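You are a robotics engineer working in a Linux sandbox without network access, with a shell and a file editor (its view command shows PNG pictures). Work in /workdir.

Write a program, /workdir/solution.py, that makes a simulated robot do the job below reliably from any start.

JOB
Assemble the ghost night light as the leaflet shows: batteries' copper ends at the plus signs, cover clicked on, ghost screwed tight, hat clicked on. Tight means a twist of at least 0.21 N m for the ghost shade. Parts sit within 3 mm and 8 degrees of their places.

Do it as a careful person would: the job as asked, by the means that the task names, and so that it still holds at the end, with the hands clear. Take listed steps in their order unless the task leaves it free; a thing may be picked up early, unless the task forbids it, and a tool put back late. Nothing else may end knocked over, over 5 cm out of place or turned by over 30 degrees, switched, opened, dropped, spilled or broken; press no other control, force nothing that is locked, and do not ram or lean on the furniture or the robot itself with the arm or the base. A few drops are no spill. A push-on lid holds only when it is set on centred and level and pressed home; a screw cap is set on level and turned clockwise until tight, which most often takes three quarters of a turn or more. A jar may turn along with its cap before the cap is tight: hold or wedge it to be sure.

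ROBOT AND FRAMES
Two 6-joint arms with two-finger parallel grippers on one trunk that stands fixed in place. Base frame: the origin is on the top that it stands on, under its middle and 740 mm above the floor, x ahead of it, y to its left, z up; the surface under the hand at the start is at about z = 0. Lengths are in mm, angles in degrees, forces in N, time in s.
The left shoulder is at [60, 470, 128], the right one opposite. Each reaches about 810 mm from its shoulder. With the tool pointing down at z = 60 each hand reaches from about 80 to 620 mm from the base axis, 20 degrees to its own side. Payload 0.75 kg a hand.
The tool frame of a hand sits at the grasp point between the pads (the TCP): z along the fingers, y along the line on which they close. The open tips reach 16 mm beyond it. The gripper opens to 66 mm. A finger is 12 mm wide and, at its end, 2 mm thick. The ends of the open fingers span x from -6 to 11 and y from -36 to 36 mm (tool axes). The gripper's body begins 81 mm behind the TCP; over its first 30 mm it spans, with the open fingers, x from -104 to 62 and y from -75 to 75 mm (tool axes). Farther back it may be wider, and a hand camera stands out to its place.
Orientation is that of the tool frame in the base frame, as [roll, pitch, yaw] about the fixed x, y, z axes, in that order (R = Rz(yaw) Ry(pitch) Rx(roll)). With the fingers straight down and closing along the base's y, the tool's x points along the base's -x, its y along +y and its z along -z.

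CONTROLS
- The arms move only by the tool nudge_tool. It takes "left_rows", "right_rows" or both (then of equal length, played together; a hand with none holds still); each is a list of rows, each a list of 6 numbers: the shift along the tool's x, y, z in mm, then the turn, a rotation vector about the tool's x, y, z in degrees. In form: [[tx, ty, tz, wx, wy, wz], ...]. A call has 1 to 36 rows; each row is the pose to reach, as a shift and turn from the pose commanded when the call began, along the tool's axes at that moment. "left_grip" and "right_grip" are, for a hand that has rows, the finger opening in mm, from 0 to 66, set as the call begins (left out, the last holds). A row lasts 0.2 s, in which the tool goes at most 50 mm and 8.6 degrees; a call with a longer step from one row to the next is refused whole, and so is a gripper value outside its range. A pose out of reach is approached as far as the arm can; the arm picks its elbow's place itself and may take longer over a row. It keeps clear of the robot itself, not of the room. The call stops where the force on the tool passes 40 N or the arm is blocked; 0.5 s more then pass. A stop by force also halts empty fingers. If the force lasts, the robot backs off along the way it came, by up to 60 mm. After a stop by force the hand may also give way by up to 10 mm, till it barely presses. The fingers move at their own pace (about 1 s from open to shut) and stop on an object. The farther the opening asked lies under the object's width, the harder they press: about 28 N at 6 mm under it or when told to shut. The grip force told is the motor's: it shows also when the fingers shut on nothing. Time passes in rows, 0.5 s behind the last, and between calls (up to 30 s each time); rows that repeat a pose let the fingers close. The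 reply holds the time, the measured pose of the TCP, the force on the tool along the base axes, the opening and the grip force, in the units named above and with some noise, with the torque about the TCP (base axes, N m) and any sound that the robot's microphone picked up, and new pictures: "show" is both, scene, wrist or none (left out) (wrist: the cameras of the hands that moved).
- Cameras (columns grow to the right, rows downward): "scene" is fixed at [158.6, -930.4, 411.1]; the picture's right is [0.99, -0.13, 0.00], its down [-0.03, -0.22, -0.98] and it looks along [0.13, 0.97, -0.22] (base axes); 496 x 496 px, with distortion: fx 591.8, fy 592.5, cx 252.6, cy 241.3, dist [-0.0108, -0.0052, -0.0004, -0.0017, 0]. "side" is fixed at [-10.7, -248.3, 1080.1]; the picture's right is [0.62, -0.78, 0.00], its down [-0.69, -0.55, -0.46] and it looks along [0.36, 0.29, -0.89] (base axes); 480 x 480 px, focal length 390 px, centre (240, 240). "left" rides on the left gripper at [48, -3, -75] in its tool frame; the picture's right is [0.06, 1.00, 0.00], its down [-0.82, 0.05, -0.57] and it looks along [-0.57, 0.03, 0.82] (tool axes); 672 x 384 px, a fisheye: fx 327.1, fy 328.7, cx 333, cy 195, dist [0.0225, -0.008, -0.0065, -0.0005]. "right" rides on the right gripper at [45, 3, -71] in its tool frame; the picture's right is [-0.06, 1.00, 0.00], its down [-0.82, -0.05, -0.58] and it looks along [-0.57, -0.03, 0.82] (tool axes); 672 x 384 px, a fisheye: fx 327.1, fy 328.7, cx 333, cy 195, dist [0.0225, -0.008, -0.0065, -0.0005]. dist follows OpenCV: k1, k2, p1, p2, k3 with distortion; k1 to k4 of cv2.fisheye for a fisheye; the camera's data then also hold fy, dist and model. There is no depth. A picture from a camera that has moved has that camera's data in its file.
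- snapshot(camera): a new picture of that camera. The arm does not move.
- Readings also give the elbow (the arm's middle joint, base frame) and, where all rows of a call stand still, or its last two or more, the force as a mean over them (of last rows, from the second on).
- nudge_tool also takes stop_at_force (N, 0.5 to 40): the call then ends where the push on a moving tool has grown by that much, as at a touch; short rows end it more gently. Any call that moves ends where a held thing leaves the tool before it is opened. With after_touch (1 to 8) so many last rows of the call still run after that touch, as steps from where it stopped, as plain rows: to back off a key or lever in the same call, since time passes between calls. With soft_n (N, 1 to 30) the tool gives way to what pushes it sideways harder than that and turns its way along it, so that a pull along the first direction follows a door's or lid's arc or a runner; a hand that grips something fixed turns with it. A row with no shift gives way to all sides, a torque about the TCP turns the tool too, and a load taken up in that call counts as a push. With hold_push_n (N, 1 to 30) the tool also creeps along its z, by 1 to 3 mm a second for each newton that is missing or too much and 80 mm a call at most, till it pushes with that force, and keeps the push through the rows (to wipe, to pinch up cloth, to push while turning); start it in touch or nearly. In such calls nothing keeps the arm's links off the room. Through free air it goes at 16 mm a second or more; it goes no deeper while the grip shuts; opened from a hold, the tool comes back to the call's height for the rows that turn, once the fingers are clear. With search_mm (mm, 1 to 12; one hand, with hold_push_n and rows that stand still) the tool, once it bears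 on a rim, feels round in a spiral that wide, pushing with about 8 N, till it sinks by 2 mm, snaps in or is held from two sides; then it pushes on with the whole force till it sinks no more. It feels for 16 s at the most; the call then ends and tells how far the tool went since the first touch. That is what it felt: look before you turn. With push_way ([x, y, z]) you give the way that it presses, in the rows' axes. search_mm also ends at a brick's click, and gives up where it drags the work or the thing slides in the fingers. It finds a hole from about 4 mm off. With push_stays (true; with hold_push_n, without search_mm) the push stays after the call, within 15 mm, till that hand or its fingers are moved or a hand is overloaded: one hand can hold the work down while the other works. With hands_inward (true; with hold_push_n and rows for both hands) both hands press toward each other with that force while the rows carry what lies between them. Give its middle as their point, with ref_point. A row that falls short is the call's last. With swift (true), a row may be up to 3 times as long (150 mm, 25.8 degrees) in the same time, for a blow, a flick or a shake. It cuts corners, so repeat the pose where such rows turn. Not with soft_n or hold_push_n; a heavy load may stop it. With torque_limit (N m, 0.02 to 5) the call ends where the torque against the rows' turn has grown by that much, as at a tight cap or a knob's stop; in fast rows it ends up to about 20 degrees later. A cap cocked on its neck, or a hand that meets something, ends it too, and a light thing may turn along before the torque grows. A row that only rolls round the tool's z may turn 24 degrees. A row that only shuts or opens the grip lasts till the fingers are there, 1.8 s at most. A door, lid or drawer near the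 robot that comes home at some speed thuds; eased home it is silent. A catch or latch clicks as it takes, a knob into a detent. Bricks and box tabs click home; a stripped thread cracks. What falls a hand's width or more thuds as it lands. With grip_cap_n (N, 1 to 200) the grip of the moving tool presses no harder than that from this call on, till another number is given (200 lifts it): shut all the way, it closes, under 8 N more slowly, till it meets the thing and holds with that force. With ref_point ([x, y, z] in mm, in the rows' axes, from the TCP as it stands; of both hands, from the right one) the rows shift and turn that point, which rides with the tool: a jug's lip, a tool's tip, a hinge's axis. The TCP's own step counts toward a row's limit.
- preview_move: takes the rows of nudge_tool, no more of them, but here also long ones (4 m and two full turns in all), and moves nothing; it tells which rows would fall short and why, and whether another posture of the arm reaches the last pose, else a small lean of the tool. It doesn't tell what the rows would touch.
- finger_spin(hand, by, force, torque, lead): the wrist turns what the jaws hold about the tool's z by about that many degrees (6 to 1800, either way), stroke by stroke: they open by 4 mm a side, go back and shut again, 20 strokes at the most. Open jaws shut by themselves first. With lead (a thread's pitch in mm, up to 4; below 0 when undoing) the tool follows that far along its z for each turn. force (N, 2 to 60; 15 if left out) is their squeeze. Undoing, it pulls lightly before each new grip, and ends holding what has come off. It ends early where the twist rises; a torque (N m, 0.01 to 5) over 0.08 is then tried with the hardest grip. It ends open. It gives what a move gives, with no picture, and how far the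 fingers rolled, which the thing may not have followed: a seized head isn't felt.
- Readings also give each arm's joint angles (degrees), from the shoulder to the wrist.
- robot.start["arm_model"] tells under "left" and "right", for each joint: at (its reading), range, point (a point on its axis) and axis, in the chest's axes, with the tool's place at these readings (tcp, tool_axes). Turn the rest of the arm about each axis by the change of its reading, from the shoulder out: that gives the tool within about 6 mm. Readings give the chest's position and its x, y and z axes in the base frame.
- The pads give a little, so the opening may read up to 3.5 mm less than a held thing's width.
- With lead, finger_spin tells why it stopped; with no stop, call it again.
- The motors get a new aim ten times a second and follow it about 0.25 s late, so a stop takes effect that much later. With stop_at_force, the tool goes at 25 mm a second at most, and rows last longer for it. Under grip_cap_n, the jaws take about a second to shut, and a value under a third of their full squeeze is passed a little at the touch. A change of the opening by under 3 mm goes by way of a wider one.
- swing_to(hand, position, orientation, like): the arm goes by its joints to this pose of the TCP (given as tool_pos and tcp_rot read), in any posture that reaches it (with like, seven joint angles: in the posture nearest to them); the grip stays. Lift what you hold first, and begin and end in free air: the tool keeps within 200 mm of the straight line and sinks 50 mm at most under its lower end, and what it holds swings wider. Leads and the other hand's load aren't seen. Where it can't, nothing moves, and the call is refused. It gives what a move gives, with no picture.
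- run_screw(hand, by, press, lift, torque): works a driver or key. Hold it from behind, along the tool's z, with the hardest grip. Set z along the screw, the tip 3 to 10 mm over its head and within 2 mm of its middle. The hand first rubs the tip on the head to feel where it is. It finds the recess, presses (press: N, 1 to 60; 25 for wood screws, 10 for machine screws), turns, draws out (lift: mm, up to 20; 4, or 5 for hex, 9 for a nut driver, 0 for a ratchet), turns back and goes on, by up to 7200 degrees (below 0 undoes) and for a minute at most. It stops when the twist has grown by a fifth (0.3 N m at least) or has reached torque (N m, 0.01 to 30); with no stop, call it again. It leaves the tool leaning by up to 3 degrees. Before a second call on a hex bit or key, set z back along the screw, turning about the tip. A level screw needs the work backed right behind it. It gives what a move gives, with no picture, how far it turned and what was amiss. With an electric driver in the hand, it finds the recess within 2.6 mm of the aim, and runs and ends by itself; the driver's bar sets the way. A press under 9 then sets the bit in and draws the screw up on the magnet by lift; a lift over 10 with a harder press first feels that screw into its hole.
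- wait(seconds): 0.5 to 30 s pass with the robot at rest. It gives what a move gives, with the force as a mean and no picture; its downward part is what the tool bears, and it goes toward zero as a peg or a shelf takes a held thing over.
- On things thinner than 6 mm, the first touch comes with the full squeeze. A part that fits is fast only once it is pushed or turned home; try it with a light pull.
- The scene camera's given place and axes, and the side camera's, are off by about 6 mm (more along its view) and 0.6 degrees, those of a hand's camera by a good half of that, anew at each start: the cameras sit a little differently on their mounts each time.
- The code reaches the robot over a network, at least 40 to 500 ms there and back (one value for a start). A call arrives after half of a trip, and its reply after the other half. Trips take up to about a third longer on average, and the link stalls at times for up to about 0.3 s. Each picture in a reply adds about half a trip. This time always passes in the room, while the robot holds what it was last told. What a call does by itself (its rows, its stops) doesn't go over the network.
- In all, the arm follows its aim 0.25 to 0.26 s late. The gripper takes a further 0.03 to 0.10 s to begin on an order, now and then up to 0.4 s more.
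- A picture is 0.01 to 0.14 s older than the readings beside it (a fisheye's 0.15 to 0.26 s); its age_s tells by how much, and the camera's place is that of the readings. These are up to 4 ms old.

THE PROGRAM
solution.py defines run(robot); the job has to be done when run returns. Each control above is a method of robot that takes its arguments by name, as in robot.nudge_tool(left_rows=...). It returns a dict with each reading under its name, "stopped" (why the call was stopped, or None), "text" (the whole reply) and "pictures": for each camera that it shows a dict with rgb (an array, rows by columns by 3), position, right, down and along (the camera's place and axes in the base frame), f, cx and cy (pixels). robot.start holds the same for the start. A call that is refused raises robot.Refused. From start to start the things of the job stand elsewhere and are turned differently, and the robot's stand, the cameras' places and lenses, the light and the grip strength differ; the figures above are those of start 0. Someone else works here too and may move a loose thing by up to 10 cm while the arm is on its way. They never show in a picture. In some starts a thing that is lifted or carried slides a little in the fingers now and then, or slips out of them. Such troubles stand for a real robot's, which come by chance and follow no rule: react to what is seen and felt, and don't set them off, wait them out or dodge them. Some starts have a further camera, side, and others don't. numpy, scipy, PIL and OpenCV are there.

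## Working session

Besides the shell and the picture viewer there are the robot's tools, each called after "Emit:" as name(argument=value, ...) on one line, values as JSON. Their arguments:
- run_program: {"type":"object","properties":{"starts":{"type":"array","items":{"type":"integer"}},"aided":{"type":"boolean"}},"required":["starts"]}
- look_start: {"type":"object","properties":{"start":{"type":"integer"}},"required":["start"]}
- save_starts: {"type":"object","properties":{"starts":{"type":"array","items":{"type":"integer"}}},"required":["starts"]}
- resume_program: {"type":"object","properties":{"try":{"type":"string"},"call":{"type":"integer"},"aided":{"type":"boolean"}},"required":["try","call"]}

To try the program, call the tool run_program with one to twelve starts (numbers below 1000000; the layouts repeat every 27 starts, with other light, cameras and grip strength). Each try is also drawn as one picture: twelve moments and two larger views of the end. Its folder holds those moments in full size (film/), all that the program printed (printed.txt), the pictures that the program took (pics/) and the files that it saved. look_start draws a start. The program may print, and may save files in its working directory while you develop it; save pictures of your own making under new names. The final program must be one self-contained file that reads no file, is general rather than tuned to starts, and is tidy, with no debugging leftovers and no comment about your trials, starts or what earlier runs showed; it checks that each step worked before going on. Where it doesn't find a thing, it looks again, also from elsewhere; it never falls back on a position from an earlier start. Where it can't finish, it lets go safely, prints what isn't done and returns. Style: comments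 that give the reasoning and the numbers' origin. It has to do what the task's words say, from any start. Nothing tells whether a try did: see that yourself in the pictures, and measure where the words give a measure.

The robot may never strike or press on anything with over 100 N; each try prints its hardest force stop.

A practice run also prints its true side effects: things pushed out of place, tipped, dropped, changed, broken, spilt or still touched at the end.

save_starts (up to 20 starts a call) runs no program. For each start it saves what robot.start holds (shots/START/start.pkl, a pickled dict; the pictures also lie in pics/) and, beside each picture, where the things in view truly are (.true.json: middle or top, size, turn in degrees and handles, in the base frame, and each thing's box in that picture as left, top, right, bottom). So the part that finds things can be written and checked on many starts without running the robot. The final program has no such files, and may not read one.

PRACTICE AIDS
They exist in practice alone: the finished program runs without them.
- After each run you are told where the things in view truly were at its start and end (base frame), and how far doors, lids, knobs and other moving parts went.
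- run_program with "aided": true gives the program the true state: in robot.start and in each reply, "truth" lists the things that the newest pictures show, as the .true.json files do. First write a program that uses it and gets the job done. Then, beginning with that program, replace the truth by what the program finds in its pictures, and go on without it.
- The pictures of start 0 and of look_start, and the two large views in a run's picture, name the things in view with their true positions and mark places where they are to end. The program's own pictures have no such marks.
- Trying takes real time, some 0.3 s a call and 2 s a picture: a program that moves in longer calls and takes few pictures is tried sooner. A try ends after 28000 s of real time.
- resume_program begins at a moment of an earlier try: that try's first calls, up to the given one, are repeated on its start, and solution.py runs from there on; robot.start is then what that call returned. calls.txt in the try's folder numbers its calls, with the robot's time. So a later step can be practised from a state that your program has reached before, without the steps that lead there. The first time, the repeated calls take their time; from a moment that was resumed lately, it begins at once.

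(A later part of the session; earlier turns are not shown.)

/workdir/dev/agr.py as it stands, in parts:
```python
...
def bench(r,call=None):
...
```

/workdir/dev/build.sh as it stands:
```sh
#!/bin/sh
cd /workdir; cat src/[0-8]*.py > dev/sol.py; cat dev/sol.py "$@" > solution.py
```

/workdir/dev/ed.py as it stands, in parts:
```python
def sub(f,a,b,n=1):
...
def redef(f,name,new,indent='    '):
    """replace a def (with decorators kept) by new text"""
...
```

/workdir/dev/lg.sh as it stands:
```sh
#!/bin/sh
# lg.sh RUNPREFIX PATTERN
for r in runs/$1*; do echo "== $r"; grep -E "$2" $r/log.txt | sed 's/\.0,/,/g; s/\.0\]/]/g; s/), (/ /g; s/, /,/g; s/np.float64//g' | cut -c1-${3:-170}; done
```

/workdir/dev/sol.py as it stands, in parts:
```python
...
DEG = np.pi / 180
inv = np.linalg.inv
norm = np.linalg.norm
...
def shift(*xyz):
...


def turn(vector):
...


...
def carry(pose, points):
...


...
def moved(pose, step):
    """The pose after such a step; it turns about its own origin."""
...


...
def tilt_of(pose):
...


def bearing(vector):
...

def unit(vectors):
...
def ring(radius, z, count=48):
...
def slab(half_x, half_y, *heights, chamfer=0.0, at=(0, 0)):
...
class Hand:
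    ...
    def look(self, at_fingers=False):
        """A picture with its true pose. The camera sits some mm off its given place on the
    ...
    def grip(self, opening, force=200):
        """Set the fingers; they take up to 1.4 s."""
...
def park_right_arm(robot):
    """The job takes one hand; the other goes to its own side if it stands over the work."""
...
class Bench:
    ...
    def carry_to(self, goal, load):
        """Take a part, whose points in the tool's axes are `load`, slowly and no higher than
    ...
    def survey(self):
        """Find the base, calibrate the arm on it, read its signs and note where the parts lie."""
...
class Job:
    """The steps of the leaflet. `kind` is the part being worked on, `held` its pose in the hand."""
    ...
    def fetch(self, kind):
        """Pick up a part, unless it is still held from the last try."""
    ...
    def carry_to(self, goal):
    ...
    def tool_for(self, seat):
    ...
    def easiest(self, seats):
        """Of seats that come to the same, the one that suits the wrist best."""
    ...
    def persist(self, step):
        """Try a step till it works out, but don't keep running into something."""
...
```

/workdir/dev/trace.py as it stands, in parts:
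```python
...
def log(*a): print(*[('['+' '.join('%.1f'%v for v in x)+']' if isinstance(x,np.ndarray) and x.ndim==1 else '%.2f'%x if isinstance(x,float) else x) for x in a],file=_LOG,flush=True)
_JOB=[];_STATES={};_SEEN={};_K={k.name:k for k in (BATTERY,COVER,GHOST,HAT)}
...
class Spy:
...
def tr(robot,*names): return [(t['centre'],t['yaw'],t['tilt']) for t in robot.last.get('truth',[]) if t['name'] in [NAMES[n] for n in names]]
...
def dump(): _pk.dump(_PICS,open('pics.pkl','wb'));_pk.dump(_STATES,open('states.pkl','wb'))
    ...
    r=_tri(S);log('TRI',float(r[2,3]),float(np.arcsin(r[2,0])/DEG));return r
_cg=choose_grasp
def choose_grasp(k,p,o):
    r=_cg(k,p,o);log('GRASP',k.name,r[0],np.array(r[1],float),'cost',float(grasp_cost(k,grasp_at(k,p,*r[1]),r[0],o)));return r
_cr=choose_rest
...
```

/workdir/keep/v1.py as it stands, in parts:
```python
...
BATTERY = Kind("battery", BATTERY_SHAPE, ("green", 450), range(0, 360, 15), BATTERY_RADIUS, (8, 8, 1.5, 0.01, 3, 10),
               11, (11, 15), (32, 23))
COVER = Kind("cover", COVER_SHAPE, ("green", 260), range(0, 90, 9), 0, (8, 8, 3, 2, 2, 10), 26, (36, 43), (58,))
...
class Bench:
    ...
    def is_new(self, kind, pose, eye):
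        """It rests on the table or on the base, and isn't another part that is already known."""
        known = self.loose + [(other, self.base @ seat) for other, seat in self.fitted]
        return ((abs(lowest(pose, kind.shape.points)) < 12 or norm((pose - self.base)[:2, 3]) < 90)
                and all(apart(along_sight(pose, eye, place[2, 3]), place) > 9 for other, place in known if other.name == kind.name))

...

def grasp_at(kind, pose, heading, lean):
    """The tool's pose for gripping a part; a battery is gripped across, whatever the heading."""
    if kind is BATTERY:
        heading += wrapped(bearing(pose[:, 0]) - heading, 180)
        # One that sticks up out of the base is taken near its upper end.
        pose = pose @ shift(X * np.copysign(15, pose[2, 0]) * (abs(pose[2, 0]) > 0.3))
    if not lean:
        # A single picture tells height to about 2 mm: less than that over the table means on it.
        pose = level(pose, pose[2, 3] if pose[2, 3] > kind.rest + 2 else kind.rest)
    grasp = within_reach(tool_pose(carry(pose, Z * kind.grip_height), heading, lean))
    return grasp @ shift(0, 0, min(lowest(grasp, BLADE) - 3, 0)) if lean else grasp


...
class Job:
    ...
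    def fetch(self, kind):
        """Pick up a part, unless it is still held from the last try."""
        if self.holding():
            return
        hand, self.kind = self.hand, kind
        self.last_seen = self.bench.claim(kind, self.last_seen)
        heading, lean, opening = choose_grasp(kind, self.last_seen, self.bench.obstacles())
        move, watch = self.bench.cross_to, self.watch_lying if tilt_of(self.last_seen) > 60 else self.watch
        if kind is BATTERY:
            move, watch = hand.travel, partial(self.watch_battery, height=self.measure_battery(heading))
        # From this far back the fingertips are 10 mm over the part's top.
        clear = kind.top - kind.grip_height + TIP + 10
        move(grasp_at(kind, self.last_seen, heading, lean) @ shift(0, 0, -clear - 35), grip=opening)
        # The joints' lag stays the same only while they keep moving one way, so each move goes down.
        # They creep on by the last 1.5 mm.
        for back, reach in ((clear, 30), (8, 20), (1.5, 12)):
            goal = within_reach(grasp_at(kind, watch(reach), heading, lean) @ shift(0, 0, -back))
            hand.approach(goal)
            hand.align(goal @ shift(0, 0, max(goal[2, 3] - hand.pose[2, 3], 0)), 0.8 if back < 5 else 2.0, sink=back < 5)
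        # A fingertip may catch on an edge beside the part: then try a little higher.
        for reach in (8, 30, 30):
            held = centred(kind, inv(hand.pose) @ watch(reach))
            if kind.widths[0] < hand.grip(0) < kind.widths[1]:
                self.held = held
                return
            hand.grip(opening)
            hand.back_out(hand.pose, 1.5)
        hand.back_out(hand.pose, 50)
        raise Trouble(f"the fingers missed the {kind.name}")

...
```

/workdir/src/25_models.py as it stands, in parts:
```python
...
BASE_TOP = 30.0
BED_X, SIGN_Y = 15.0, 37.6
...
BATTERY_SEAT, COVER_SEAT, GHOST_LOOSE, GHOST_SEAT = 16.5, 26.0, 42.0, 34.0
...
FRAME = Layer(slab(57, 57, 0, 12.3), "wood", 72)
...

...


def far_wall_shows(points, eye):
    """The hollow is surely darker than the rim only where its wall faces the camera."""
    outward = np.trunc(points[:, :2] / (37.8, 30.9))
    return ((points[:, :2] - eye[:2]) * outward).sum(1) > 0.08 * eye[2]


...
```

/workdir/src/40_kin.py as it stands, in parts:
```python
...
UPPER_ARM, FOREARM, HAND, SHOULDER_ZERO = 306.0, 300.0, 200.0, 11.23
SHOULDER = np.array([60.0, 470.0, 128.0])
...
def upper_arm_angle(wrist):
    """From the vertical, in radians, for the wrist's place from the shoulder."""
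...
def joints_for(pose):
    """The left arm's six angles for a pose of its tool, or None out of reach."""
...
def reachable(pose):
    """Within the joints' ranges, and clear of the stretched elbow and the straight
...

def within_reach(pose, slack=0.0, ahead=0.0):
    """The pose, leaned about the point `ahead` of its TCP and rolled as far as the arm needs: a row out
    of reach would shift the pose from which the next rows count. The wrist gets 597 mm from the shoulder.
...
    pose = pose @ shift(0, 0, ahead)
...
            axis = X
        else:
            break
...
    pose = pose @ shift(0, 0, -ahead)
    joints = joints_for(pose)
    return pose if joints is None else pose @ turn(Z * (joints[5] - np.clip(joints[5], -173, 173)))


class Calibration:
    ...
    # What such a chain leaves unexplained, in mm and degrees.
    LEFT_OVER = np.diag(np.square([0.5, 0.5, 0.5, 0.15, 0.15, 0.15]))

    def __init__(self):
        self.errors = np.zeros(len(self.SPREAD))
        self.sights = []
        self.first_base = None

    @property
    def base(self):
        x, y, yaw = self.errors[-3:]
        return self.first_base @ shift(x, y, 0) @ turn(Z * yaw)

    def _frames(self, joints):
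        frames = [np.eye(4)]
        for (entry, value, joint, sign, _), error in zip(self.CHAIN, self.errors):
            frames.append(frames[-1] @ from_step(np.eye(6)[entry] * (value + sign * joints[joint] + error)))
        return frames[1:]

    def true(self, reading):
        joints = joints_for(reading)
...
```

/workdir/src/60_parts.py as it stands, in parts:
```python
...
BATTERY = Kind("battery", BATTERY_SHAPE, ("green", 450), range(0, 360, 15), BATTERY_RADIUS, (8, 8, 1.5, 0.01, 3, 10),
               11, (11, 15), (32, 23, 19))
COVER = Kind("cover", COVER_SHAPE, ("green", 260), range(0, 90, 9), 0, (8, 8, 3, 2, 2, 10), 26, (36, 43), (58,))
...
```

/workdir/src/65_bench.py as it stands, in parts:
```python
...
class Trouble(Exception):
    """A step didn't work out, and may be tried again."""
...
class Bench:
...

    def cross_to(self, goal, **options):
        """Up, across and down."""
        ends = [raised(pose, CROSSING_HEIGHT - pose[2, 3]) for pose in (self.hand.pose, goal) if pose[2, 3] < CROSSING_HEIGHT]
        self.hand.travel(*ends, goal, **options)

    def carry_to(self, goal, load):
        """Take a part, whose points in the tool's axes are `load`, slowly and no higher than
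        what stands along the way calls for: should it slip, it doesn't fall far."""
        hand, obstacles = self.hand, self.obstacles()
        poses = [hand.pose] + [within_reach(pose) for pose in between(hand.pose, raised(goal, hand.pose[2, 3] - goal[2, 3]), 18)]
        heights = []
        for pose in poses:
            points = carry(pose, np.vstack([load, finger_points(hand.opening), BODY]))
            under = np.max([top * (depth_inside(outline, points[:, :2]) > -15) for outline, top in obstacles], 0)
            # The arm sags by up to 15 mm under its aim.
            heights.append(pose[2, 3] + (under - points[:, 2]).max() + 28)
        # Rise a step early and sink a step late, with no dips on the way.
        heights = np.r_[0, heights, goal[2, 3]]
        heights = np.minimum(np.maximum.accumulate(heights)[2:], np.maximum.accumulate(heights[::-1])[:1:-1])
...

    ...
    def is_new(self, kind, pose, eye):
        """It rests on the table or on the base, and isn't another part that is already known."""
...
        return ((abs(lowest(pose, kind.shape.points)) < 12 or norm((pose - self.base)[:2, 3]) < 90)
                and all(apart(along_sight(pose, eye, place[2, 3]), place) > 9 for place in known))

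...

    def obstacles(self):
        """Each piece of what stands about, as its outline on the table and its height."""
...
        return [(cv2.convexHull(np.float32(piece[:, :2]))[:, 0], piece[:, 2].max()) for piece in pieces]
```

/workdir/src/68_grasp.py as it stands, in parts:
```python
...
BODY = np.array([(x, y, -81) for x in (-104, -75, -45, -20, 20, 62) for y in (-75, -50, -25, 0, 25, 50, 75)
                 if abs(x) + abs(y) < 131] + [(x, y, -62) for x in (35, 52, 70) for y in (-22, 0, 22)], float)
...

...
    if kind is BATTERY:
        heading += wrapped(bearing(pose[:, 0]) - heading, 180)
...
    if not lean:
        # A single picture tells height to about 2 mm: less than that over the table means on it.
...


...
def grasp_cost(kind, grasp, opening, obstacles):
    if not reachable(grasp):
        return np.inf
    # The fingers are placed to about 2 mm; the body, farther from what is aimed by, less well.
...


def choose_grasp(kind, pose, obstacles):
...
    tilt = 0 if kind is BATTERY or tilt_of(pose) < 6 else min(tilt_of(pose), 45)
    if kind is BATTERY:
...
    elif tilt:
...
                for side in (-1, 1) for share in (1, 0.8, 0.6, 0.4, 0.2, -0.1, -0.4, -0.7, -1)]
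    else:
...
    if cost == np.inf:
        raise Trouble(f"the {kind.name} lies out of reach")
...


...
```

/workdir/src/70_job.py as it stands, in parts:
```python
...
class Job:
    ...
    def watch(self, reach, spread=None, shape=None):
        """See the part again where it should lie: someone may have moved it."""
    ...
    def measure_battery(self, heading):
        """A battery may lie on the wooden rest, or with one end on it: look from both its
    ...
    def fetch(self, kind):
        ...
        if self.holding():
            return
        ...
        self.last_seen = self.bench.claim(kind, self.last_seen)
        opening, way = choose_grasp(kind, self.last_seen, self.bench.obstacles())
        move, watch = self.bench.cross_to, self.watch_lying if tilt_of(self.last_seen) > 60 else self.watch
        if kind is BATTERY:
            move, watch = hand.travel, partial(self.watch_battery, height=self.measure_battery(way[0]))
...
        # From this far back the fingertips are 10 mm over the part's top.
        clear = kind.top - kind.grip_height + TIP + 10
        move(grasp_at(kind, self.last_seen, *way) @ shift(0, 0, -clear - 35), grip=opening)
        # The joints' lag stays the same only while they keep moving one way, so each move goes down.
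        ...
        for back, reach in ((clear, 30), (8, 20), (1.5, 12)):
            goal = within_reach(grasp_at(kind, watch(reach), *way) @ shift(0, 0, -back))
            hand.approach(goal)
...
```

View /workdir/pics/m.png

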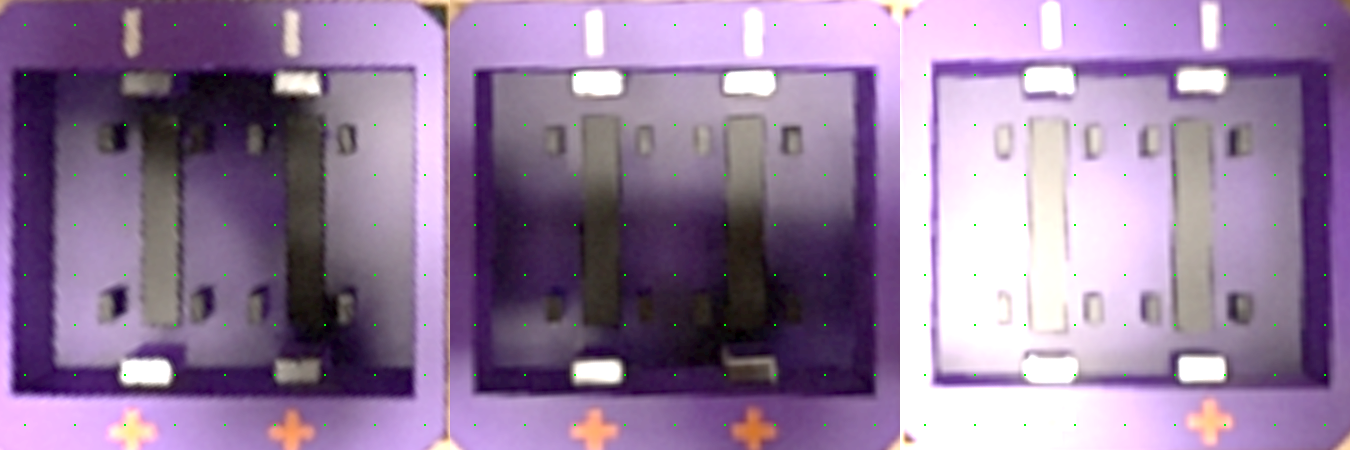

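```bash
cd /workdir && cat > /tmp/e.py <<'EOF'
from ed import *
f='src/25_models.py'
sub(f,'''def far_wall_shows(points, eye):''','''# What a finger can meet on the open base: its frame, its four walls, and each bed's contacts and clips.
BASE_SOLIDS = ([FRAME.points] + [slab(3, 44, BASE_TOP, at=(x, 0)) for x in (-41, 41)]
               + [slab(44, 6.5, BASE_TOP, at=(0, y)) for y in (-37.5, 37.5)]
               + [slab(5, 2.5, 22, at=place) for place in product((-BED_X, BED_X), (-29, 29))]
               + [slab(1.2, 3, 18, at=place) for place in product((-24, -6, 6, 24), (-17, 17))])


def far_wall_shows(points, eye):''')
f='src/65_bench.py'
redef(f,'obstacles','''    def obstacles(self):
        """Each piece of what stands about, as its outline on the table and its height."""
        pieces = [carry(self.base, solid) for solid in BASE_SOLIDS]
        pieces += [carry(pose, layer.points) for kind, pose in self.parts for layer in kind.shape.layers]
        return [(cv2.convexHull(np.float32(piece[:, :2]))[:, 0], piece[:, 2].max()) for piece in pieces]
''')
sub(f,'''    def cross_to(self''','''    @property
    def parts(self):
        return self.loose + [(kind, self.base @ seat) for kind, seat in self.fitted]

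    def cross_to(self''')
sub(f,'''        known = self.loose + [(other, self.base @ seat) for other, seat in self.fitted]
''','''        known = [place for other, place in self.parts if other.name == kind.name]
''')
sub(f,'''> 9 for other, place in known if other.name == kind.name))''','''> 9 for place in known))''')
f='src/68_grasp.py'
sub(f,'''# The room's wall runs along the table just left of the shoulder.
WALL_Y = 595.0
''','')
sub(f,'''    # The hand comes in along its z from 95 mm back; its wrist is about 70 mm thick.
    sweep = np.vstack([BODY, BODY - 95 * Z, ring(35, -HAND - 95, 8)])
    if not reachable(grasp) or carry(grasp, sweep)[:, 1].max() > WALL_Y:
''','''    if not reachable(grasp):
''')
sub(f,'''def grasp_at(kind, pose, heading, lean):
    """The tool's pose for gripping a part; a battery is gripped across, whatever the heading."""''','''def grasp_at(kind, pose, heading, lean, along=0):
    """The tool's pose for gripping a part; a battery is gripped across, `along` mm from its middle."""''')
sub(f,'''        # One that sticks up out of the base is taken near its upper end.
        pose = pose @ shift(X * np.copysign(15, pose[2, 0]) * (abs(pose[2, 0]) > 0.3))
''','''        pose = pose @ shift(X * along)
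''')
redef(f,'choose_grasp','''def choose_grasp(kind, pose, obstacles):
    """The opening and the way (as grasp_at takes it) that leave most room round the hand. A part that leans
    or lies is taken with level jaws, as nearly from its top as may be; a battery as near its middle."""
    tilt = 0 if kind is BATTERY or tilt_of(pose) < 6 else min(tilt_of(pose), 45)
    if kind is BATTERY:
        ways = [(bearing(pose[:, 0]) + half, 0, along) for half in (0, 180) for along in range(-18, 19, 6)]
    elif tilt:
        ways = [(bearing(-side * pose[:, 2]), side * tilt * share, 0)
                for side in (-1, 1) for share in (1, 0.8, 0.6, 0.4, 0.2, -0.1, -0.4, -0.7, -1)]
    else:
        ways = [(bearing(pose[:3, 3] - SHOULDER) + angle, 0, 0) for angle in range(-160, 161, 10)]
    choices = []
    for way in ways:
        grasp = grasp_at(kind, pose, *way)
        awkward = tilt_of(inv(grasp) @ pose @ turn(X * 180)) if tilt else abs(way[2])
        choices += [(grasp_cost(kind, grasp, opening, obstacles) + awkward, opening, way) for opening in kind.openings]
    cost, opening, way = min(choices)
    if cost == np.inf:
        raise Trouble(f"the {kind.name} lies out of reach")
    return opening, way
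''',indent='')
f='src/40_kin.py'
redef(f,'within_reach','''def within_reach(pose, slack=0.0, ahead=0.0):
    """The pose, leaned about the point `ahead` of its TCP and rolled as far as the arm needs: a row out
    of reach would shift the pose from which the next rows count. The wrist gets 597 mm from the shoulder.
    A wall runs 130 mm left of that: the hand is 110 mm in radius, and the elbow, which swings back
    when the wrist is near, meets it 42 mm left of the shoulder."""
    outward = np.cross(Z, unit((pose[:3, 3] - SHOULDER) * (1, 1, 0)))
    pose = pose @ shift(0, 0, ahead)
    for _ in range(200):
        wrist, body = carry(pose, np.outer((HAND + ahead, 140 + ahead), -Z)) - SHOULDER
        if norm(wrist) > 585 + slack:
            axis = -outward
        elif UPPER_ARM * np.sin(upper_arm_angle(wrist)) * min(unit(wrist[:2])[1], 0) > 20 + slack:
            axis = outward
        elif body[1] > 5 + slack:
            axis = X
        else:
            break
        pose = moved(pose, np.r_[0, 0, 0, axis / 2])
    pose = pose @ shift(0, 0, -ahead)
    joints = joints_for(pose)
    return pose if joints is None else pose @ turn(Z * (joints[5] - np.clip(joints[5], -173, 173)))
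''',indent='')
sub('src/60_parts.py','(11, 15), (32, 23))','(11, 15), (32, 23, 19))')
f='src/70_job.py'
sub(f,'heading, lean, opening = choose_grasp','opening, way = choose_grasp')
sub(f,'self.measure_battery(heading))','self.measure_battery(way[0]))')
sub(f,'grasp_at(kind, self.last_seen, heading, lean)','grasp_at(kind, self.last_seen, *way)')
sub(f,'grasp_at(kind, watch(reach), heading, lean)','grasp_at(kind, watch(reach), *way)')
sub(f,'''height=self.measure_battery(way[0]))
''','''height=self.measure_battery(way[0]))
            opening, (_, _, along) = choose_grasp(kind, self.last_seen, self.bench.obstacles())
            way = way[0], 0, along
''')
sub('dev/trace.py',"np.array(r,float),'cost',float(grasp_cost(k,grasp_at(k,p,*r[:2]),r[2],o))","r[0],np.array(r[1],float),'cost',float(grasp_cost(k,grasp_at(k,p,*r[1]),r[0],o))")
EOF
./py /tmp/e.py && grep -n "def depth_inside" -A10 src/*.py | cut -d- -f3- ; ./py dev/mkstate.py 047_start1 40 && dev/build.sh dev/trace.py dev/state.py dev/rest.py dev/only.py; grep -E "^DROP" -A3 runs/047_start{1,25}/log.txt | cut -c1-80
```

```text
src/20_shapes.py:100:def depth_inside(polygon, spots):
    """How far spots lie inside an anticlockwise convex polygon (below 0: outside)."""
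    sides = unit(np.roll(polygon, -1, 0) - polygon)
    away = spots[:, None] - polygon
    return (sides[:, 0] * away[..., 1] - sides[:, 1] * away[..., 0]).min(1, initial=np.inf)


runs/047_start1/log.txt:DROP #39 battery [4.7 -4.5 0.0]
runs/047_start1/log.txt-TROUBLE in insert_battery dropped
runs/047_start1/log.txt-  #40 t80 nudge [55.2 -54.6 -149.2 14.9 16.2 -88.5] {'le
runs/047_start1/log.txt-  #42 t85 nudge [-88.3 -83.6 -12.3 -24.4 -7.0 86.5] {'le
--
runs/047_start25/log.txt:DROP #44 battery [-9.0 -12.7 0.0]
runs/047_start25/log.txt-TROUBLE in insert_battery dropped
runs/047_start25/log.txt-  #45 t88 nudge [-62.1 -34.7 -114.4 6.9 8.6 -113.3] {'l
runs/047_start25/log.txt-  #46 t90 nudge [5.0 -3.6 -2.7 -0.3 0.8 22.4]  @ [325.5
--
runs/047_start25/log.txt:DROP #87 battery [1.1 -39.1 0.0]
runs/047_start25/log.txt-TROUBLE in insert_battery dropped
runs/047_start25/log.txt-  #88 t160 nudge [91.2 8.8 -140.6 16.3 15.6 -90.9] {'le
runs/047_start25/log.txt-  #90 t166 nudge [-23.7 0.9 9.6 47.3 -0.2 -172.9] {'lef
```

Emit:
resume_program(try="047_start1", call=40, aided=true)

```text
start 1: the program ran to its end; ended at 142 s after 58 calls; force stops 0; side effects: none; picture: runs/048_start1/film.png
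truly, at the start (base frame, mm): green battery middle [167.0, 162.0, 7.0], turned -120.0 degrees; green battery middle [251.0, 382.0, 7.0], turned 48.0 degrees; bulb cover middle [442.0, 400.0, 11.0], turned 24.0 degrees; ghost shade middle [474.0, -18.0, 48.0], turned -148.0 degrees; witch hat middle [351.0, 54.0, 23.0], turned -93.0 degrees; eyeball stopper middle [261.0, -359.0, 25.0], turned -90.0 degrees; potion stand middle [366.0, -297.0, 10.0], turned -90.0 degrees; pumpkin stopper middle [261.0, -315.0, 26.0], turned -90.0 degrees; leaflet middle [645.0, -297.0, 133.0], turned -90.0 degrees; oval potion bottle middle [261.0, -212.0, 35.0], turned -110.0 degrees; night light base middle [361.0, 183.0, 15.0], turned -90.0 degrees; round potion bottle middle [416.0, -132.0, 35.0], turned -70.0 degrees; six-sided potion bottle middle [261.0, -137.0, 35.0], turned -75.0 degrees; square potion bottle middle [341.0, -92.0, 35.0], turned -115.0 degrees; leaflet middle [651.0, 204.0, 133.0], turned -92.0 degrees
truly, at the end (base frame, mm): green battery middle [167.0, 162.0, 7.0], turned -120.0 degrees; green battery middle [345.0, 183.0, 18.0], turned -89.0 degrees; bulb cover middle [442.0, 400.0, 11.0], turned 24.0 degrees; ghost shade middle [474.0, -18.0, 48.0], turned -148.0 degrees; witch hat middle [351.0, 54.0, 23.0], turned -93.0 degrees; night light base middle [360.0, 183.0, 15.0], turned -90.0 degrees; eyeball stopper middle [261.0, -359.0, 25.0], turned -90.0 degrees; potion stand middle [366.0, -297.0, 10.0], turned -90.0 degrees; pumpkin stopper middle [261.0, -315.0, 26.0], turned -90.0 degrees; square potion bottle middle [341.0, -92.0, 35.0], turned -115.0 degrees; leaflet middle [651.0, 204.0, 133.0], turned -92.0 degrees; leaflet middle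 [645.0, -297.0, 133.0], turned -90.0 degrees; round potion bottle middle [416.0, -132.0, 35.0], turned -70.0 degrees; six-sided potion bottle middle [261.0, -137.0, 35.0], turned -75.0 degrees; oval potion bottle middle [261.0, -212.0, 35.0], turned -110.0 degrees
```

```bash
cd /workdir && dev/lg.sh 048 'TROUBLE|LOCATE|UNSEEN|pop|REST|GRASP|FETCHED|TRI|CHECK' 130 | head -40
```

```text
== runs/048_start1
LOCATE #6 battery [338.3 178.2 8.5] t1 a-73 [([167,162,7],-120,0 [338,177,25],-71,139)]
GRASP battery 32 [-70.4 0.0 0] cost 233.02
TRI 27.27 0.00
GRASP battery 19 [110.4 0.0 6] cost 6.99
FETCHED battery [-5.5 0.0 -12.1 0.3 0.3 -0] [([167,162,7],-120,0 [337,177,25],-71,139)]
CHECKED battery [([167,162,7],-120,0 [345,183,18],-89,148)]
```

```bash
cd /workdir && cat > dev/bdrop.py <<'EOF'
def run(robot):
    robot=Spy(robot);J=Job(robot);_JOB.append(J);park_right_arm(robot);J.bench.survey();g=np.random.default_rng(int(robot.start['left_tool_pos'][0]*10))
    try:
        for n in range(7):
            def again():
                J.fetch(BATTERY)
                seat=shift(-BED_X,0,BATTERY_SEAT)@turn(Z*90*J.bench.plus_ends[0])
                across = Y * np.sign(J.held[1, 1]);J.held = moved(J.held, np.r_[0, 0, 0, np.cross(J.held[:3, 1], across) / DEG])
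                aim=J.easiest([seat])
                J.carry_to(J.tool_for(shift(g.uniform(-20,50),g.uniform(-30,30),48)@aim@turn(Z*g.uniform(-40,40))))
            J.persist(again);log('RESULT got it after',J.attempt,tr(robot,'base'))
            J.hand.grip(66);J.hand.grip(0);J.hand.look();log('DROP #%d'%robot.n,tr(robot,'battery','base'))
    except Stuck as e: log('RESULT stuck',e)
    finally: dump()
EOF
dev/build.sh dev/trace.py dev/bdrop.py
```

```text
(no output)
```

Emit:
run_program(starts=[3,12,20], aided=true)

```text
start 3: the program ran to its end; ended at 919 s after 548 calls; force stops 0; side effects: none; picture: runs/049_start3/film.png
truly, at the start (base frame, mm): green battery middle [456.0, 156.0, 7.0], turned -13.0 degrees; green battery middle [188.0, 236.0, 7.0], turned -114.0 degrees; bulb cover middle [309.0, 464.0, 11.0], turned 179.0 degrees; ghost shade middle [406.0, -14.0, 48.0], turned -78.0 degrees; witch hat middle [186.0, 158.0, 23.0], turned -143.0 degrees; eyeball stopper middle [261.0, -359.0, 25.0], turned -90.0 degrees; potion stand middle [366.0, -297.0, 10.0], turned -90.0 degrees; pumpkin stopper middle [261.0, -315.0, 26.0], turned -90.0 degrees; leaflet middle [645.0, -297.0, 133.0], turned -90.0 degrees; oval potion bottle middle [261.0, -212.0, 35.0], turned -110.0 degrees; round potion bottle middle [416.0, -132.0, 35.0], turned -70.0 degrees; night light base middle [361.0, 183.0, 15.0], turned -90.0 degrees; six-sided potion bottle middle [261.0, -137.0, 35.0], turned -75.0 degrees; square potion bottle middle [341.0, -92.0, 35.0], turned -115.0 degrees
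truly, at the end (base frame, mm): green battery middle [331.0, 191.0, 24.0], turned -90.0 degrees; green battery middle [188.0, 236.0, 7.0], turned -114.0 degrees; bulb cover middle [309.0, 464.0, 11.0], turned 179.0 degrees; ghost shade middle [406.0, -14.0, 48.0], turned -78.0 degrees; witch hat middle [186.0, 158.0, 23.0], turned -143.0 degrees; night light base middle [362.0, 182.0, 15.0], turned -90.0 degrees; eyeball stopper middle [261.0, -359.0, 25.0], turned -90.0 degrees; potion stand middle [366.0, -297.0, 10.0], turned -90.0 degrees; pumpkin stopper middle [261.0, -315.0, 26.0], turned -90.0 degrees; square potion bottle middle [341.0, -92.0, 35.0], turned -115.0 degrees; leaflet middle [645.0, -297.0, 133.0], turned -90.0 degrees; leaflet middle [663.0, 152.0, 133.0], turned -86.0 degrees; oval potion bottle middle [261.0, -212.0, 35.0], turned -110.0 degrees; round potion bottle middle [416.0, -132.0, 35.0], turned -70.0 degrees; six-sided potion bottle middle [261.0, -137.0, 35.0], turned -75.0 degrees

start 12: the program ran to its end; ended at 461 s after 211 calls; force stops 0; side effects: none; picture: runs/049_start12/film.png
truly, at the start (base frame, mm): green battery middle [239.0, 31.0, 7.0], turned -166.0 degrees; green battery middle [246.0, 113.0, 7.0], turned -125.0 degrees; bulb cover middle [441.0, 382.0, 11.0], turned -129.0 degrees; ghost shade middle [512.0, 90.0, 48.0], turned 16.0 degrees; witch hat middle [410.0, 47.0, 23.0], turned 91.0 degrees; night light base middle [361.0, 183.0, 15.0], turned -90.0 degrees; eyeball stopper middle [261.0, -360.0, 25.0], turned -90.0 degrees; pumpkin stopper middle [261.0, -315.0, 26.0], turned -90.0 degrees; potion stand middle [366.0, -297.0, 10.0], turned -90.0 degrees; leaflet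 middle [670.0, 212.0, 133.0], turned -88.0 degrees; leaflet middle [645.0, -297.0, 133.0], turned -90.0 degrees; square potion bottle middle [341.0, -92.0, 35.0], turned -115.0 degrees
truly, at the end (base frame, mm): green battery middle [239.0, 31.0, 7.0], turned -166.0 degrees; green battery middle [346.0, 186.0, 29.0], turned -118.0 degrees; bulb cover middle [441.0, 382.0, 11.0], turned -129.0 degrees; ghost shade middle [512.0, 90.0, 48.0], turned 16.0 degrees; witch hat middle [410.0, 47.0, 23.0], turned 91.0 degrees; night light base middle [353.0, 197.0, 27.0], turned -30.0 degrees; square potion bottle middle [341.0, -92.0, 35.0], turned -115.0 degrees; leaflet middle [670.0, 212.0, 133.0], turned -88.0 degrees; round potion bottle middle [416.0, -132.0, 35.0], turned -70.0 degrees; eyeball stopper middle [261.0, -360.0, 25.0], turned -90.0 degrees; six-sided potion bottle middle [261.0, -137.0, 35.0], turned -75.0 degrees; pumpkin stopper middle [261.0, -315.0, 26.0], turned -90.0 degrees; potion stand middle [366.0, -297.0, 10.0], turned -90.0 degrees; leaflet middle [645.0, -297.0, 133.0], turned -90.0 degrees; oval potion bottle middle [261.0, -212.0, 35.0], turned -110.0 degrees

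start 20: the program ran to its end; ended at 657 s after 437 calls; force stops 0; side effects: none; picture: runs/049_start20/film.png
truly, at the start (base frame, mm): green battery middle [369.0, 316.0, 7.0], turned -146.0 degrees; green battery middle [180.0, 206.0, 7.0], turned 15.0 degrees; bulb cover middle [461.0, 322.0, 11.0], turned -88.0 degrees; ghost shade middle [431.0, -11.0, 48.0], turned 171.0 degrees; witch hat middle [278.0, 49.0, 23.0], turned -131.0 degrees; eyeball stopper middle [261.0, -359.0, 25.0], turned -90.0 degrees; potion stand middle [366.0, -297.0, 10.0], turned -90.0 degrees; pumpkin stopper middle [261.0, -315.0, 26.0], turned -90.0 degrees; leaflet middle [645.0, -297.0, 133.0], turned -90.0 degrees; oval potion bottle middle [261.0, -212.0, 35.0], turned -110.0 degrees; night light base middle [361.0, 183.0, 15.0], turned -90.0 degrees; round potion bottle middle [416.0, -132.0, 35.0], turned -70.0 degrees; six-sided potion bottle middle [261.0, -137.0, 35.0], turned -75.0 degrees; square potion bottle middle [341.0, -92.0, 35.0], turned -115.0 degrees
truly, at the end (base frame, mm): green battery middle [369.0, 316.0, 7.0], turned -146.0 degrees; green battery middle [372.0, 186.0, 28.0], turned -10.0 degrees; bulb cover middle [461.0, 322.0, 11.0], turned -88.0 degrees; ghost shade middle [431.0, -11.0, 48.0], turned 171.0 degrees; witch hat middle [278.0, 49.0, 23.0], turned -131.0 degrees; night light base middle [363.0, 183.0, 27.0], turned -87.0 degrees; eyeball stopper middle [261.0, -359.0, 25.0], turned -90.0 degrees; square potion bottle middle [341.0, -92.0, 35.0], turned -115.0 degrees; potion stand middle [366.0, -297.0, 10.0], turned -90.0 degrees; pumpkin stopper middle [261.0, -315.0, 26.0], turned -90.0 degrees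; leaflet middle [657.0, 206.0, 133.0], turned -95.0 degrees; round potion bottle middle [416.0, -132.0, 35.0], turned -70.0 degrees; six-sided potion bottle middle [261.0, -137.0, 35.0], turned -75.0 degrees; leaflet middle [645.0, -297.0, 133.0], turned -90.0 degrees; oval potion bottle middle [261.0, -212.0, 35.0], turned -110.0 degrees
```

```bash
cd /workdir && dev/lg.sh 049 'TROUBLE|RESULT|DROP' 110 | uniq -c | sed 's/^ *//' | head -90
```

```text
1 == runs/049_start12
1 RESULT got it after 0 [([361,183,15],-90,0)]
1 DROP #43 [([239,31,7],-166,0 [372,191,19],42,65 [361,183,15],-90,0)]
1 RESULT got it after 0 [([361,184,15],-90,0)]
1 DROP #71 [([239,31,7],-166,0 [363,180,16],-6,34 [361,182,15],-90,0)]
1 RESULT got it after 0 [([361,182,15],-90,0)]
1 DROP #98 [([239,31,7],-166,0 [373,189,19],-130,161 [362,183,15],-90,0)]
1 RESULT got it after 0 [([360,184,15],-90,0)]
1 DROP #121 [([239,31,7],-166,0 [370,177,19],136,105 [361,183,15],-90,0)]
1 RESULT got it after 0 [([361,184,15],-90,0)]
1 DROP #146 [([239,31,7],-166,0 [370,193,27],97,103 [360,184,15],-90,0)]
1 RESULT got it after 0 [([361,184,15],-90,0)]
1 DROP #171 [([239,31,7],-166,0 [353,182,16],3,56 [361,183,15],-90,0)]
1 RESULT got it after 1 [([357,196,52],-30,10)]
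1 DROP #211 [([239,31,7],-166,0 [346,186,29],-118,161 [353,197,27],-30,0)]
1 == runs/049_start20
1 RESULT got it after 0 [([361,183,15],-90,0)]
1 DROP #38 [([369,316,7],-146,0 [352,190,19],-44,124 [361,183,15],-90,0)]
1 RESULT got it after 0 [([361,184,15],-90,0)]
1 DROP #65 [([369,316,7],-146,0 [345,190,21],138,105 [361,183,15],-90,0)]
1 RESULT got it after 0 [([360,183,15],-90,0)]
1 DROP #88 [([369,316,7],-146,0 [389,194,24],-97,40 [361,184,15],-90,0)]
1 TROUBLE in fetch the fingers missed the battery
1 TROUBLE in fetch the battery isn't where it was
1 TROUBLE in fetch the fingers missed the battery
1 TROUBLE in fetch the battery isn't where it was
1 TROUBLE in fetch the fingers missed the battery
2 TROUBLE in fetch the battery isn't where it was
1 RESULT got it after 7 [([362,183,15],-90,0)]
1 DROP #361 [([369,316,7],-146,0 [394,196,37],-73,12 [362,183,15],-90,0)]
1 RESULT got it after 0 [([361,184,15],-90,0)]
1 DROP #382 [([369,316,7],-146,0 [346,174,21],-129,31 [361,183,15],-90,0)]
1 RESULT got it after 0 [([363,183,27],-87,0)]
1 DROP #410 [([369,316,7],-146,0 [330,192,49],-111,27 [363,183,27],-87,0)]
1 RESULT got it after 0 [([363,183,27],-87,0)]
1 DROP #437 [([369,316,7],-146,0 [372,186,28],-10,134 [363,183,27],-87,0)]
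1 == runs/049_start3
1 RESULT got it after 0 [([361,183,15],-90,0)]
1 DROP #42 [([349,191,19],-48,38 [188,236,7],-114,0 [361,183,15],-90,0)]
1 RESULT got it after 0 [([361,184,15],-90,0)]
1 DROP #63 [([369,187,16],7,146 [188,236,7],-114,0 [361,183,15],-89,0)]
1 RESULT got it after 0 [([361,183,15],-90,0)]
1 DROP #87 [([352,190,19],-44,163 [188,236,7],-114,0 [361,183,15],-90,0)]
1 RESULT got it after 0 [([361,184,15],-90,0)]
1 DROP #111 [([352,190,19],-45,101 [188,236,7],-114,0 [361,183,15],-90,0)]
1 RESULT got it after 0 [([360,183,15],-90,0)]
1 DROP #139 [([331,193,24],-80,142 [188,236,7],-114,0 [360,183,15],-90,0)]
3 TROUBLE in fetch the fingers missed the battery
1 TROUBLE in fetch the battery isn't where it was
5 TROUBLE in fetch the fingers missed the battery
1 RESULT stuck the fingers missed the battery
```

```bash
cd /workdir && ls src dev keep && wc -l src/* && cat dev/build.sh && cat src/00_head* src/10_geometry* src/20_shapes*
```

```text
dev:
agr.py
aimlag.py
bdrop.py
bstat.py
build.sh
bz.py
bz2.py
c.sh
cal1.pkl
cal2.pkl
cal5.pkl
calib5.py
cam.py
drop.py
drops.py
ed.py
fingerfit.py
gr.py
jac.py
jl.py
kin.py
lg.sh
lowstat.py
lp.py
mkstate.py
mont.py
off.py
only.py
ov.py
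pop.py
rest.py
runpics.py
seq.py
shapefit.py
sol.py
srch.py
state.py
summ.py
t.py
tight.py
trace.py
tri.py
twstat.py
views.py
x1.py
x2.py
x3.py
x4.py
x5.py
x6.py
x7.py
x8.py
x9.py
xlib.py
y1.py
y2.py
y3.py
z1.py
z2.py
zs.py

keep:
v1.py

src:
00_head.py
10_geometry.py
20_shapes.py
25_models.py
30_picture.py
40_kin.py
50_hand.py
60_parts.py
65_bench.py
68_grasp.py
70_job.py
80_run.py
    9 src/00_head.py
   80 src/10_geometry.py
  106 src/20_shapes.py
  103 src/25_models.py
  188 src/30_picture.py
  139 src/40_kin.py
  206 src/50_hand.py
  118 src/60_parts.py
  188 src/65_bench.py
   85 src/68_grasp.py
  379 src/70_job.py
   20 src/80_run.py
 1621 total
#!/bin/sh
cd /workdir; cat src/[0-8]*.py > dev/sol.py; cat dev/sol.py "$@" > solution.py
"""Assemble the ghost night light: two batteries, the cover, the ghost and the hat.

The left hand does it all, guided by its own camera. Things are found by fitting their
known shapes to the edges in a picture. The arm's readings are off by millimetres and
degrees, so it is calibrated on the night light's base, seen from many sides; and before
a part is put in, it is seen in the fingers and the base past it in one picture. A snap
is checked by its sound, the ghost by its twist, and each part by a look. What has been
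moved or has slipped is looked for again, and stood up first if it has fallen over.
"""
from contextlib import suppress
from functools import partial
from itertools import product

import cv2
import numpy as np
from scipy.spatial.transform import Rotation

# ------------------------------------------------------------------ geometry
# Poses are 4 x 4 matrices in mm. A "step" is six numbers: a shift in mm and a
# rotation vector in degrees.

X, Y, Z = np.eye(3)
DEG = np.pi / 180
inv = np.linalg.inv
norm = np.linalg.norm


def first(pair):
    return pair[0]


def shift(*xyz):
    pose = np.eye(4)
    pose[:3, 3] = np.hstack(xyz)
    return pose


def turn(vector):
    pose = np.eye(4)
    pose[:3, :3] = cv2.Rodrigues(np.asarray(vector, float) * DEG)[0]
    return pose


def from_step(step):
    return shift(step[:3]) @ turn(step[3:])


def to_step(pose):
    return np.r_[pose[:3, 3], Rotation.from_matrix(pose[:3, :3]).as_rotvec(degrees=True)]


def carry(pose, points):
    return np.asarray(points, float) @ pose[:3, :3].T + pose[:3, 3]


def lowest(pose, points):
    return carry(pose, points)[:, 2].min()


def gap(goal, pose):
    """The step, along the outer axes, that takes pose to goal."""
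    return np.r_[goal[:3, 3] - pose[:3, 3], to_step(goal @ inv(pose))[3:]]


def moved(pose, step):
    """The pose after such a step; it turns about its own origin."""
    return shift(pose[:3, 3] + step[:3]) @ turn(step[3:]) @ shift(-pose[:3, 3]) @ pose


def raised(pose, height):
    return shift(0, 0, height) @ pose


def tilt_of(pose):
    return np.arccos(np.clip(pose[2, 2], -1, 1)) / DEG


def bearing(vector):
    return np.arctan2(vector[1], vector[0]) / DEG


def unit(vectors):
    return vectors / (norm(vectors, axis=-1, keepdims=True) + 1e-12)


def wrapped(angle, period=360):
    return (angle + period / 2) % period - period / 2


# -------------------------------------------------------------------- shapes
# A thing is a stack of convex layers. Each layer has a colour, and each colour
# a mix of log R, G, B that is higher inside the layer than round it. Differences
# of logarithms don't depend on the lamp's strength or the camera's colour cast.

CONTRASTS = {
    "dark": (-0.33, -0.33, -0.33),
    "hollow": (-0.33, -0.33, -0.33),
    "purple": (0.35, -0.8, 0.45),
    "wood": (0.7, 0.0, -0.7),
    "orange": (0.7, 0.0, -0.7),
    "green": (-0.55, 0.8, -0.35),
    "mark": (0.0, 1.0, -0.3),
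    "white": (0.6, 0.25, 0.15),
}
COLOURS = list(CONTRASTS)
# Shaded white is darker than the table and lit white is brighter: either sign counts.
EITHER_WAY = COLOURS.index("white")


def ring(radius, z, count=48):
    angle = np.arange(count) * 2 * np.pi / count
    return np.c_[radius * np.cos(angle), radius * np.sin(angle), np.full(count, z)]


def lathe(*profile):
    return np.vstack([ring(radius, z) for radius, z in profile])


def slab(half_x, half_y, *heights, chamfer=0.0, at=(0, 0)):
    corners = {(half_x - chamfer, half_y), (half_x, half_y - chamfer)}
    return np.array([(at[0] + sx * x, at[1] + sy * y, z) for x, y in sorted(corners)
                     for sx in (-1, 1) for sy in (-1, 1) for z in heights], float)


class Layer:
    """A convex piece. Its outline is sampled `count` times, or at its own points if
    count is None; `keep` picks the samples that really show as edges."""

    def __init__(self, points, colour, count, keep=None):
        self.points, self.colour, self.count, self.keep = points, colour, count, keep


class Shape:
    """Layers in the order in which they hide one another, the top one last."""

    def __init__(self, *layers, side_by_side=False):
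        self.layers, self.side_by_side = layers, side_by_side
        self.points = np.vstack([layer.points for layer in layers])
        self.middle = (self.points.min(0) + self.points.max(0)) / 2

    def rims(self, eye):
        """Each layer with its silhouette's corners, anticlockwise as seen from eye,
        and the projection that was used for them."""
        along = unit(self.middle - eye)
        right = unit(np.cross(along, X if abs(along[0]) < 0.8 else Y))
        axes = np.c_[right, np.cross(right, along), along]

        def flat(points):
            seen = (points - eye) @ axes
            return (seen[:, :2] / seen[:, 2:] * 300).astype(np.float32)

        layers = self.layers
        if self.side_by_side:
            joint = layers[0].points[:, 0].max()
            layers = layers if eye[0] > joint else layers[::-1]
        return [(layer, layer.points[cv2.convexHull(flat(layer.points), returnPoints=False)[:, 0]])
                for layer in layers], flat

    def outline(self, eye):
        """Edge points in sight from eye, their directions and their colours' numbers."""
        rims, flat = self.rims(eye)
        polygons = [flat(rim) for _, rim in rims]
        found = []
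        for i, (layer, rim) in enumerate(rims):
            if layer.count is None:
                points = layer.points
                ways = np.roll(points, -1, 0) - np.roll(points, 1, 0)
            else:
                points, ways = along_polygon(rim, polygons[i], layer.count)
            keep = layer.keep(points, eye) if layer.keep else np.ones(len(points), bool)
            spots = flat(points)
            for j, (other, _) in enumerate(rims):
                if j > i or (j < i and other.colour == layer.colour and not layer.keep):
                    keep &= depth_inside(polygons[j], spots) < -0.7
            found.append((points[keep], unit(ways[keep]), np.full(keep.sum(), COLOURS.index(layer.colour))))
        return [np.concatenate(column) for column in zip(*found)]


def along_polygon(corners, seen, count):
    """Points on a closed polygon, evenly spread over its length as seen."""
    sides = np.roll(corners, -1, 0) - corners
    lengths = norm(np.roll(seen, -1, 0) - seen, axis=1) + 1e-9
    ends = np.cumsum(lengths)
    at = (np.arange(count) + 0.5) / max(count, 1) * ends[-1]
    side = np.searchsorted(ends, at)
    return corners[side] + sides[side] * (1 - (ends[side] - at) / lengths[side])[:, None], sides[side]


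def depth_inside(polygon, spots):
    """How far spots lie inside an anticlockwise convex polygon (below 0: outside)."""
    sides = unit(np.roll(polygon, -1, 0) - polygon)
    away = spots[:, None] - polygon
    return (sides[:, 0] * away[..., 1] - sides[:, 1] * away[..., 0]).min(1, initial=np.inf)
```

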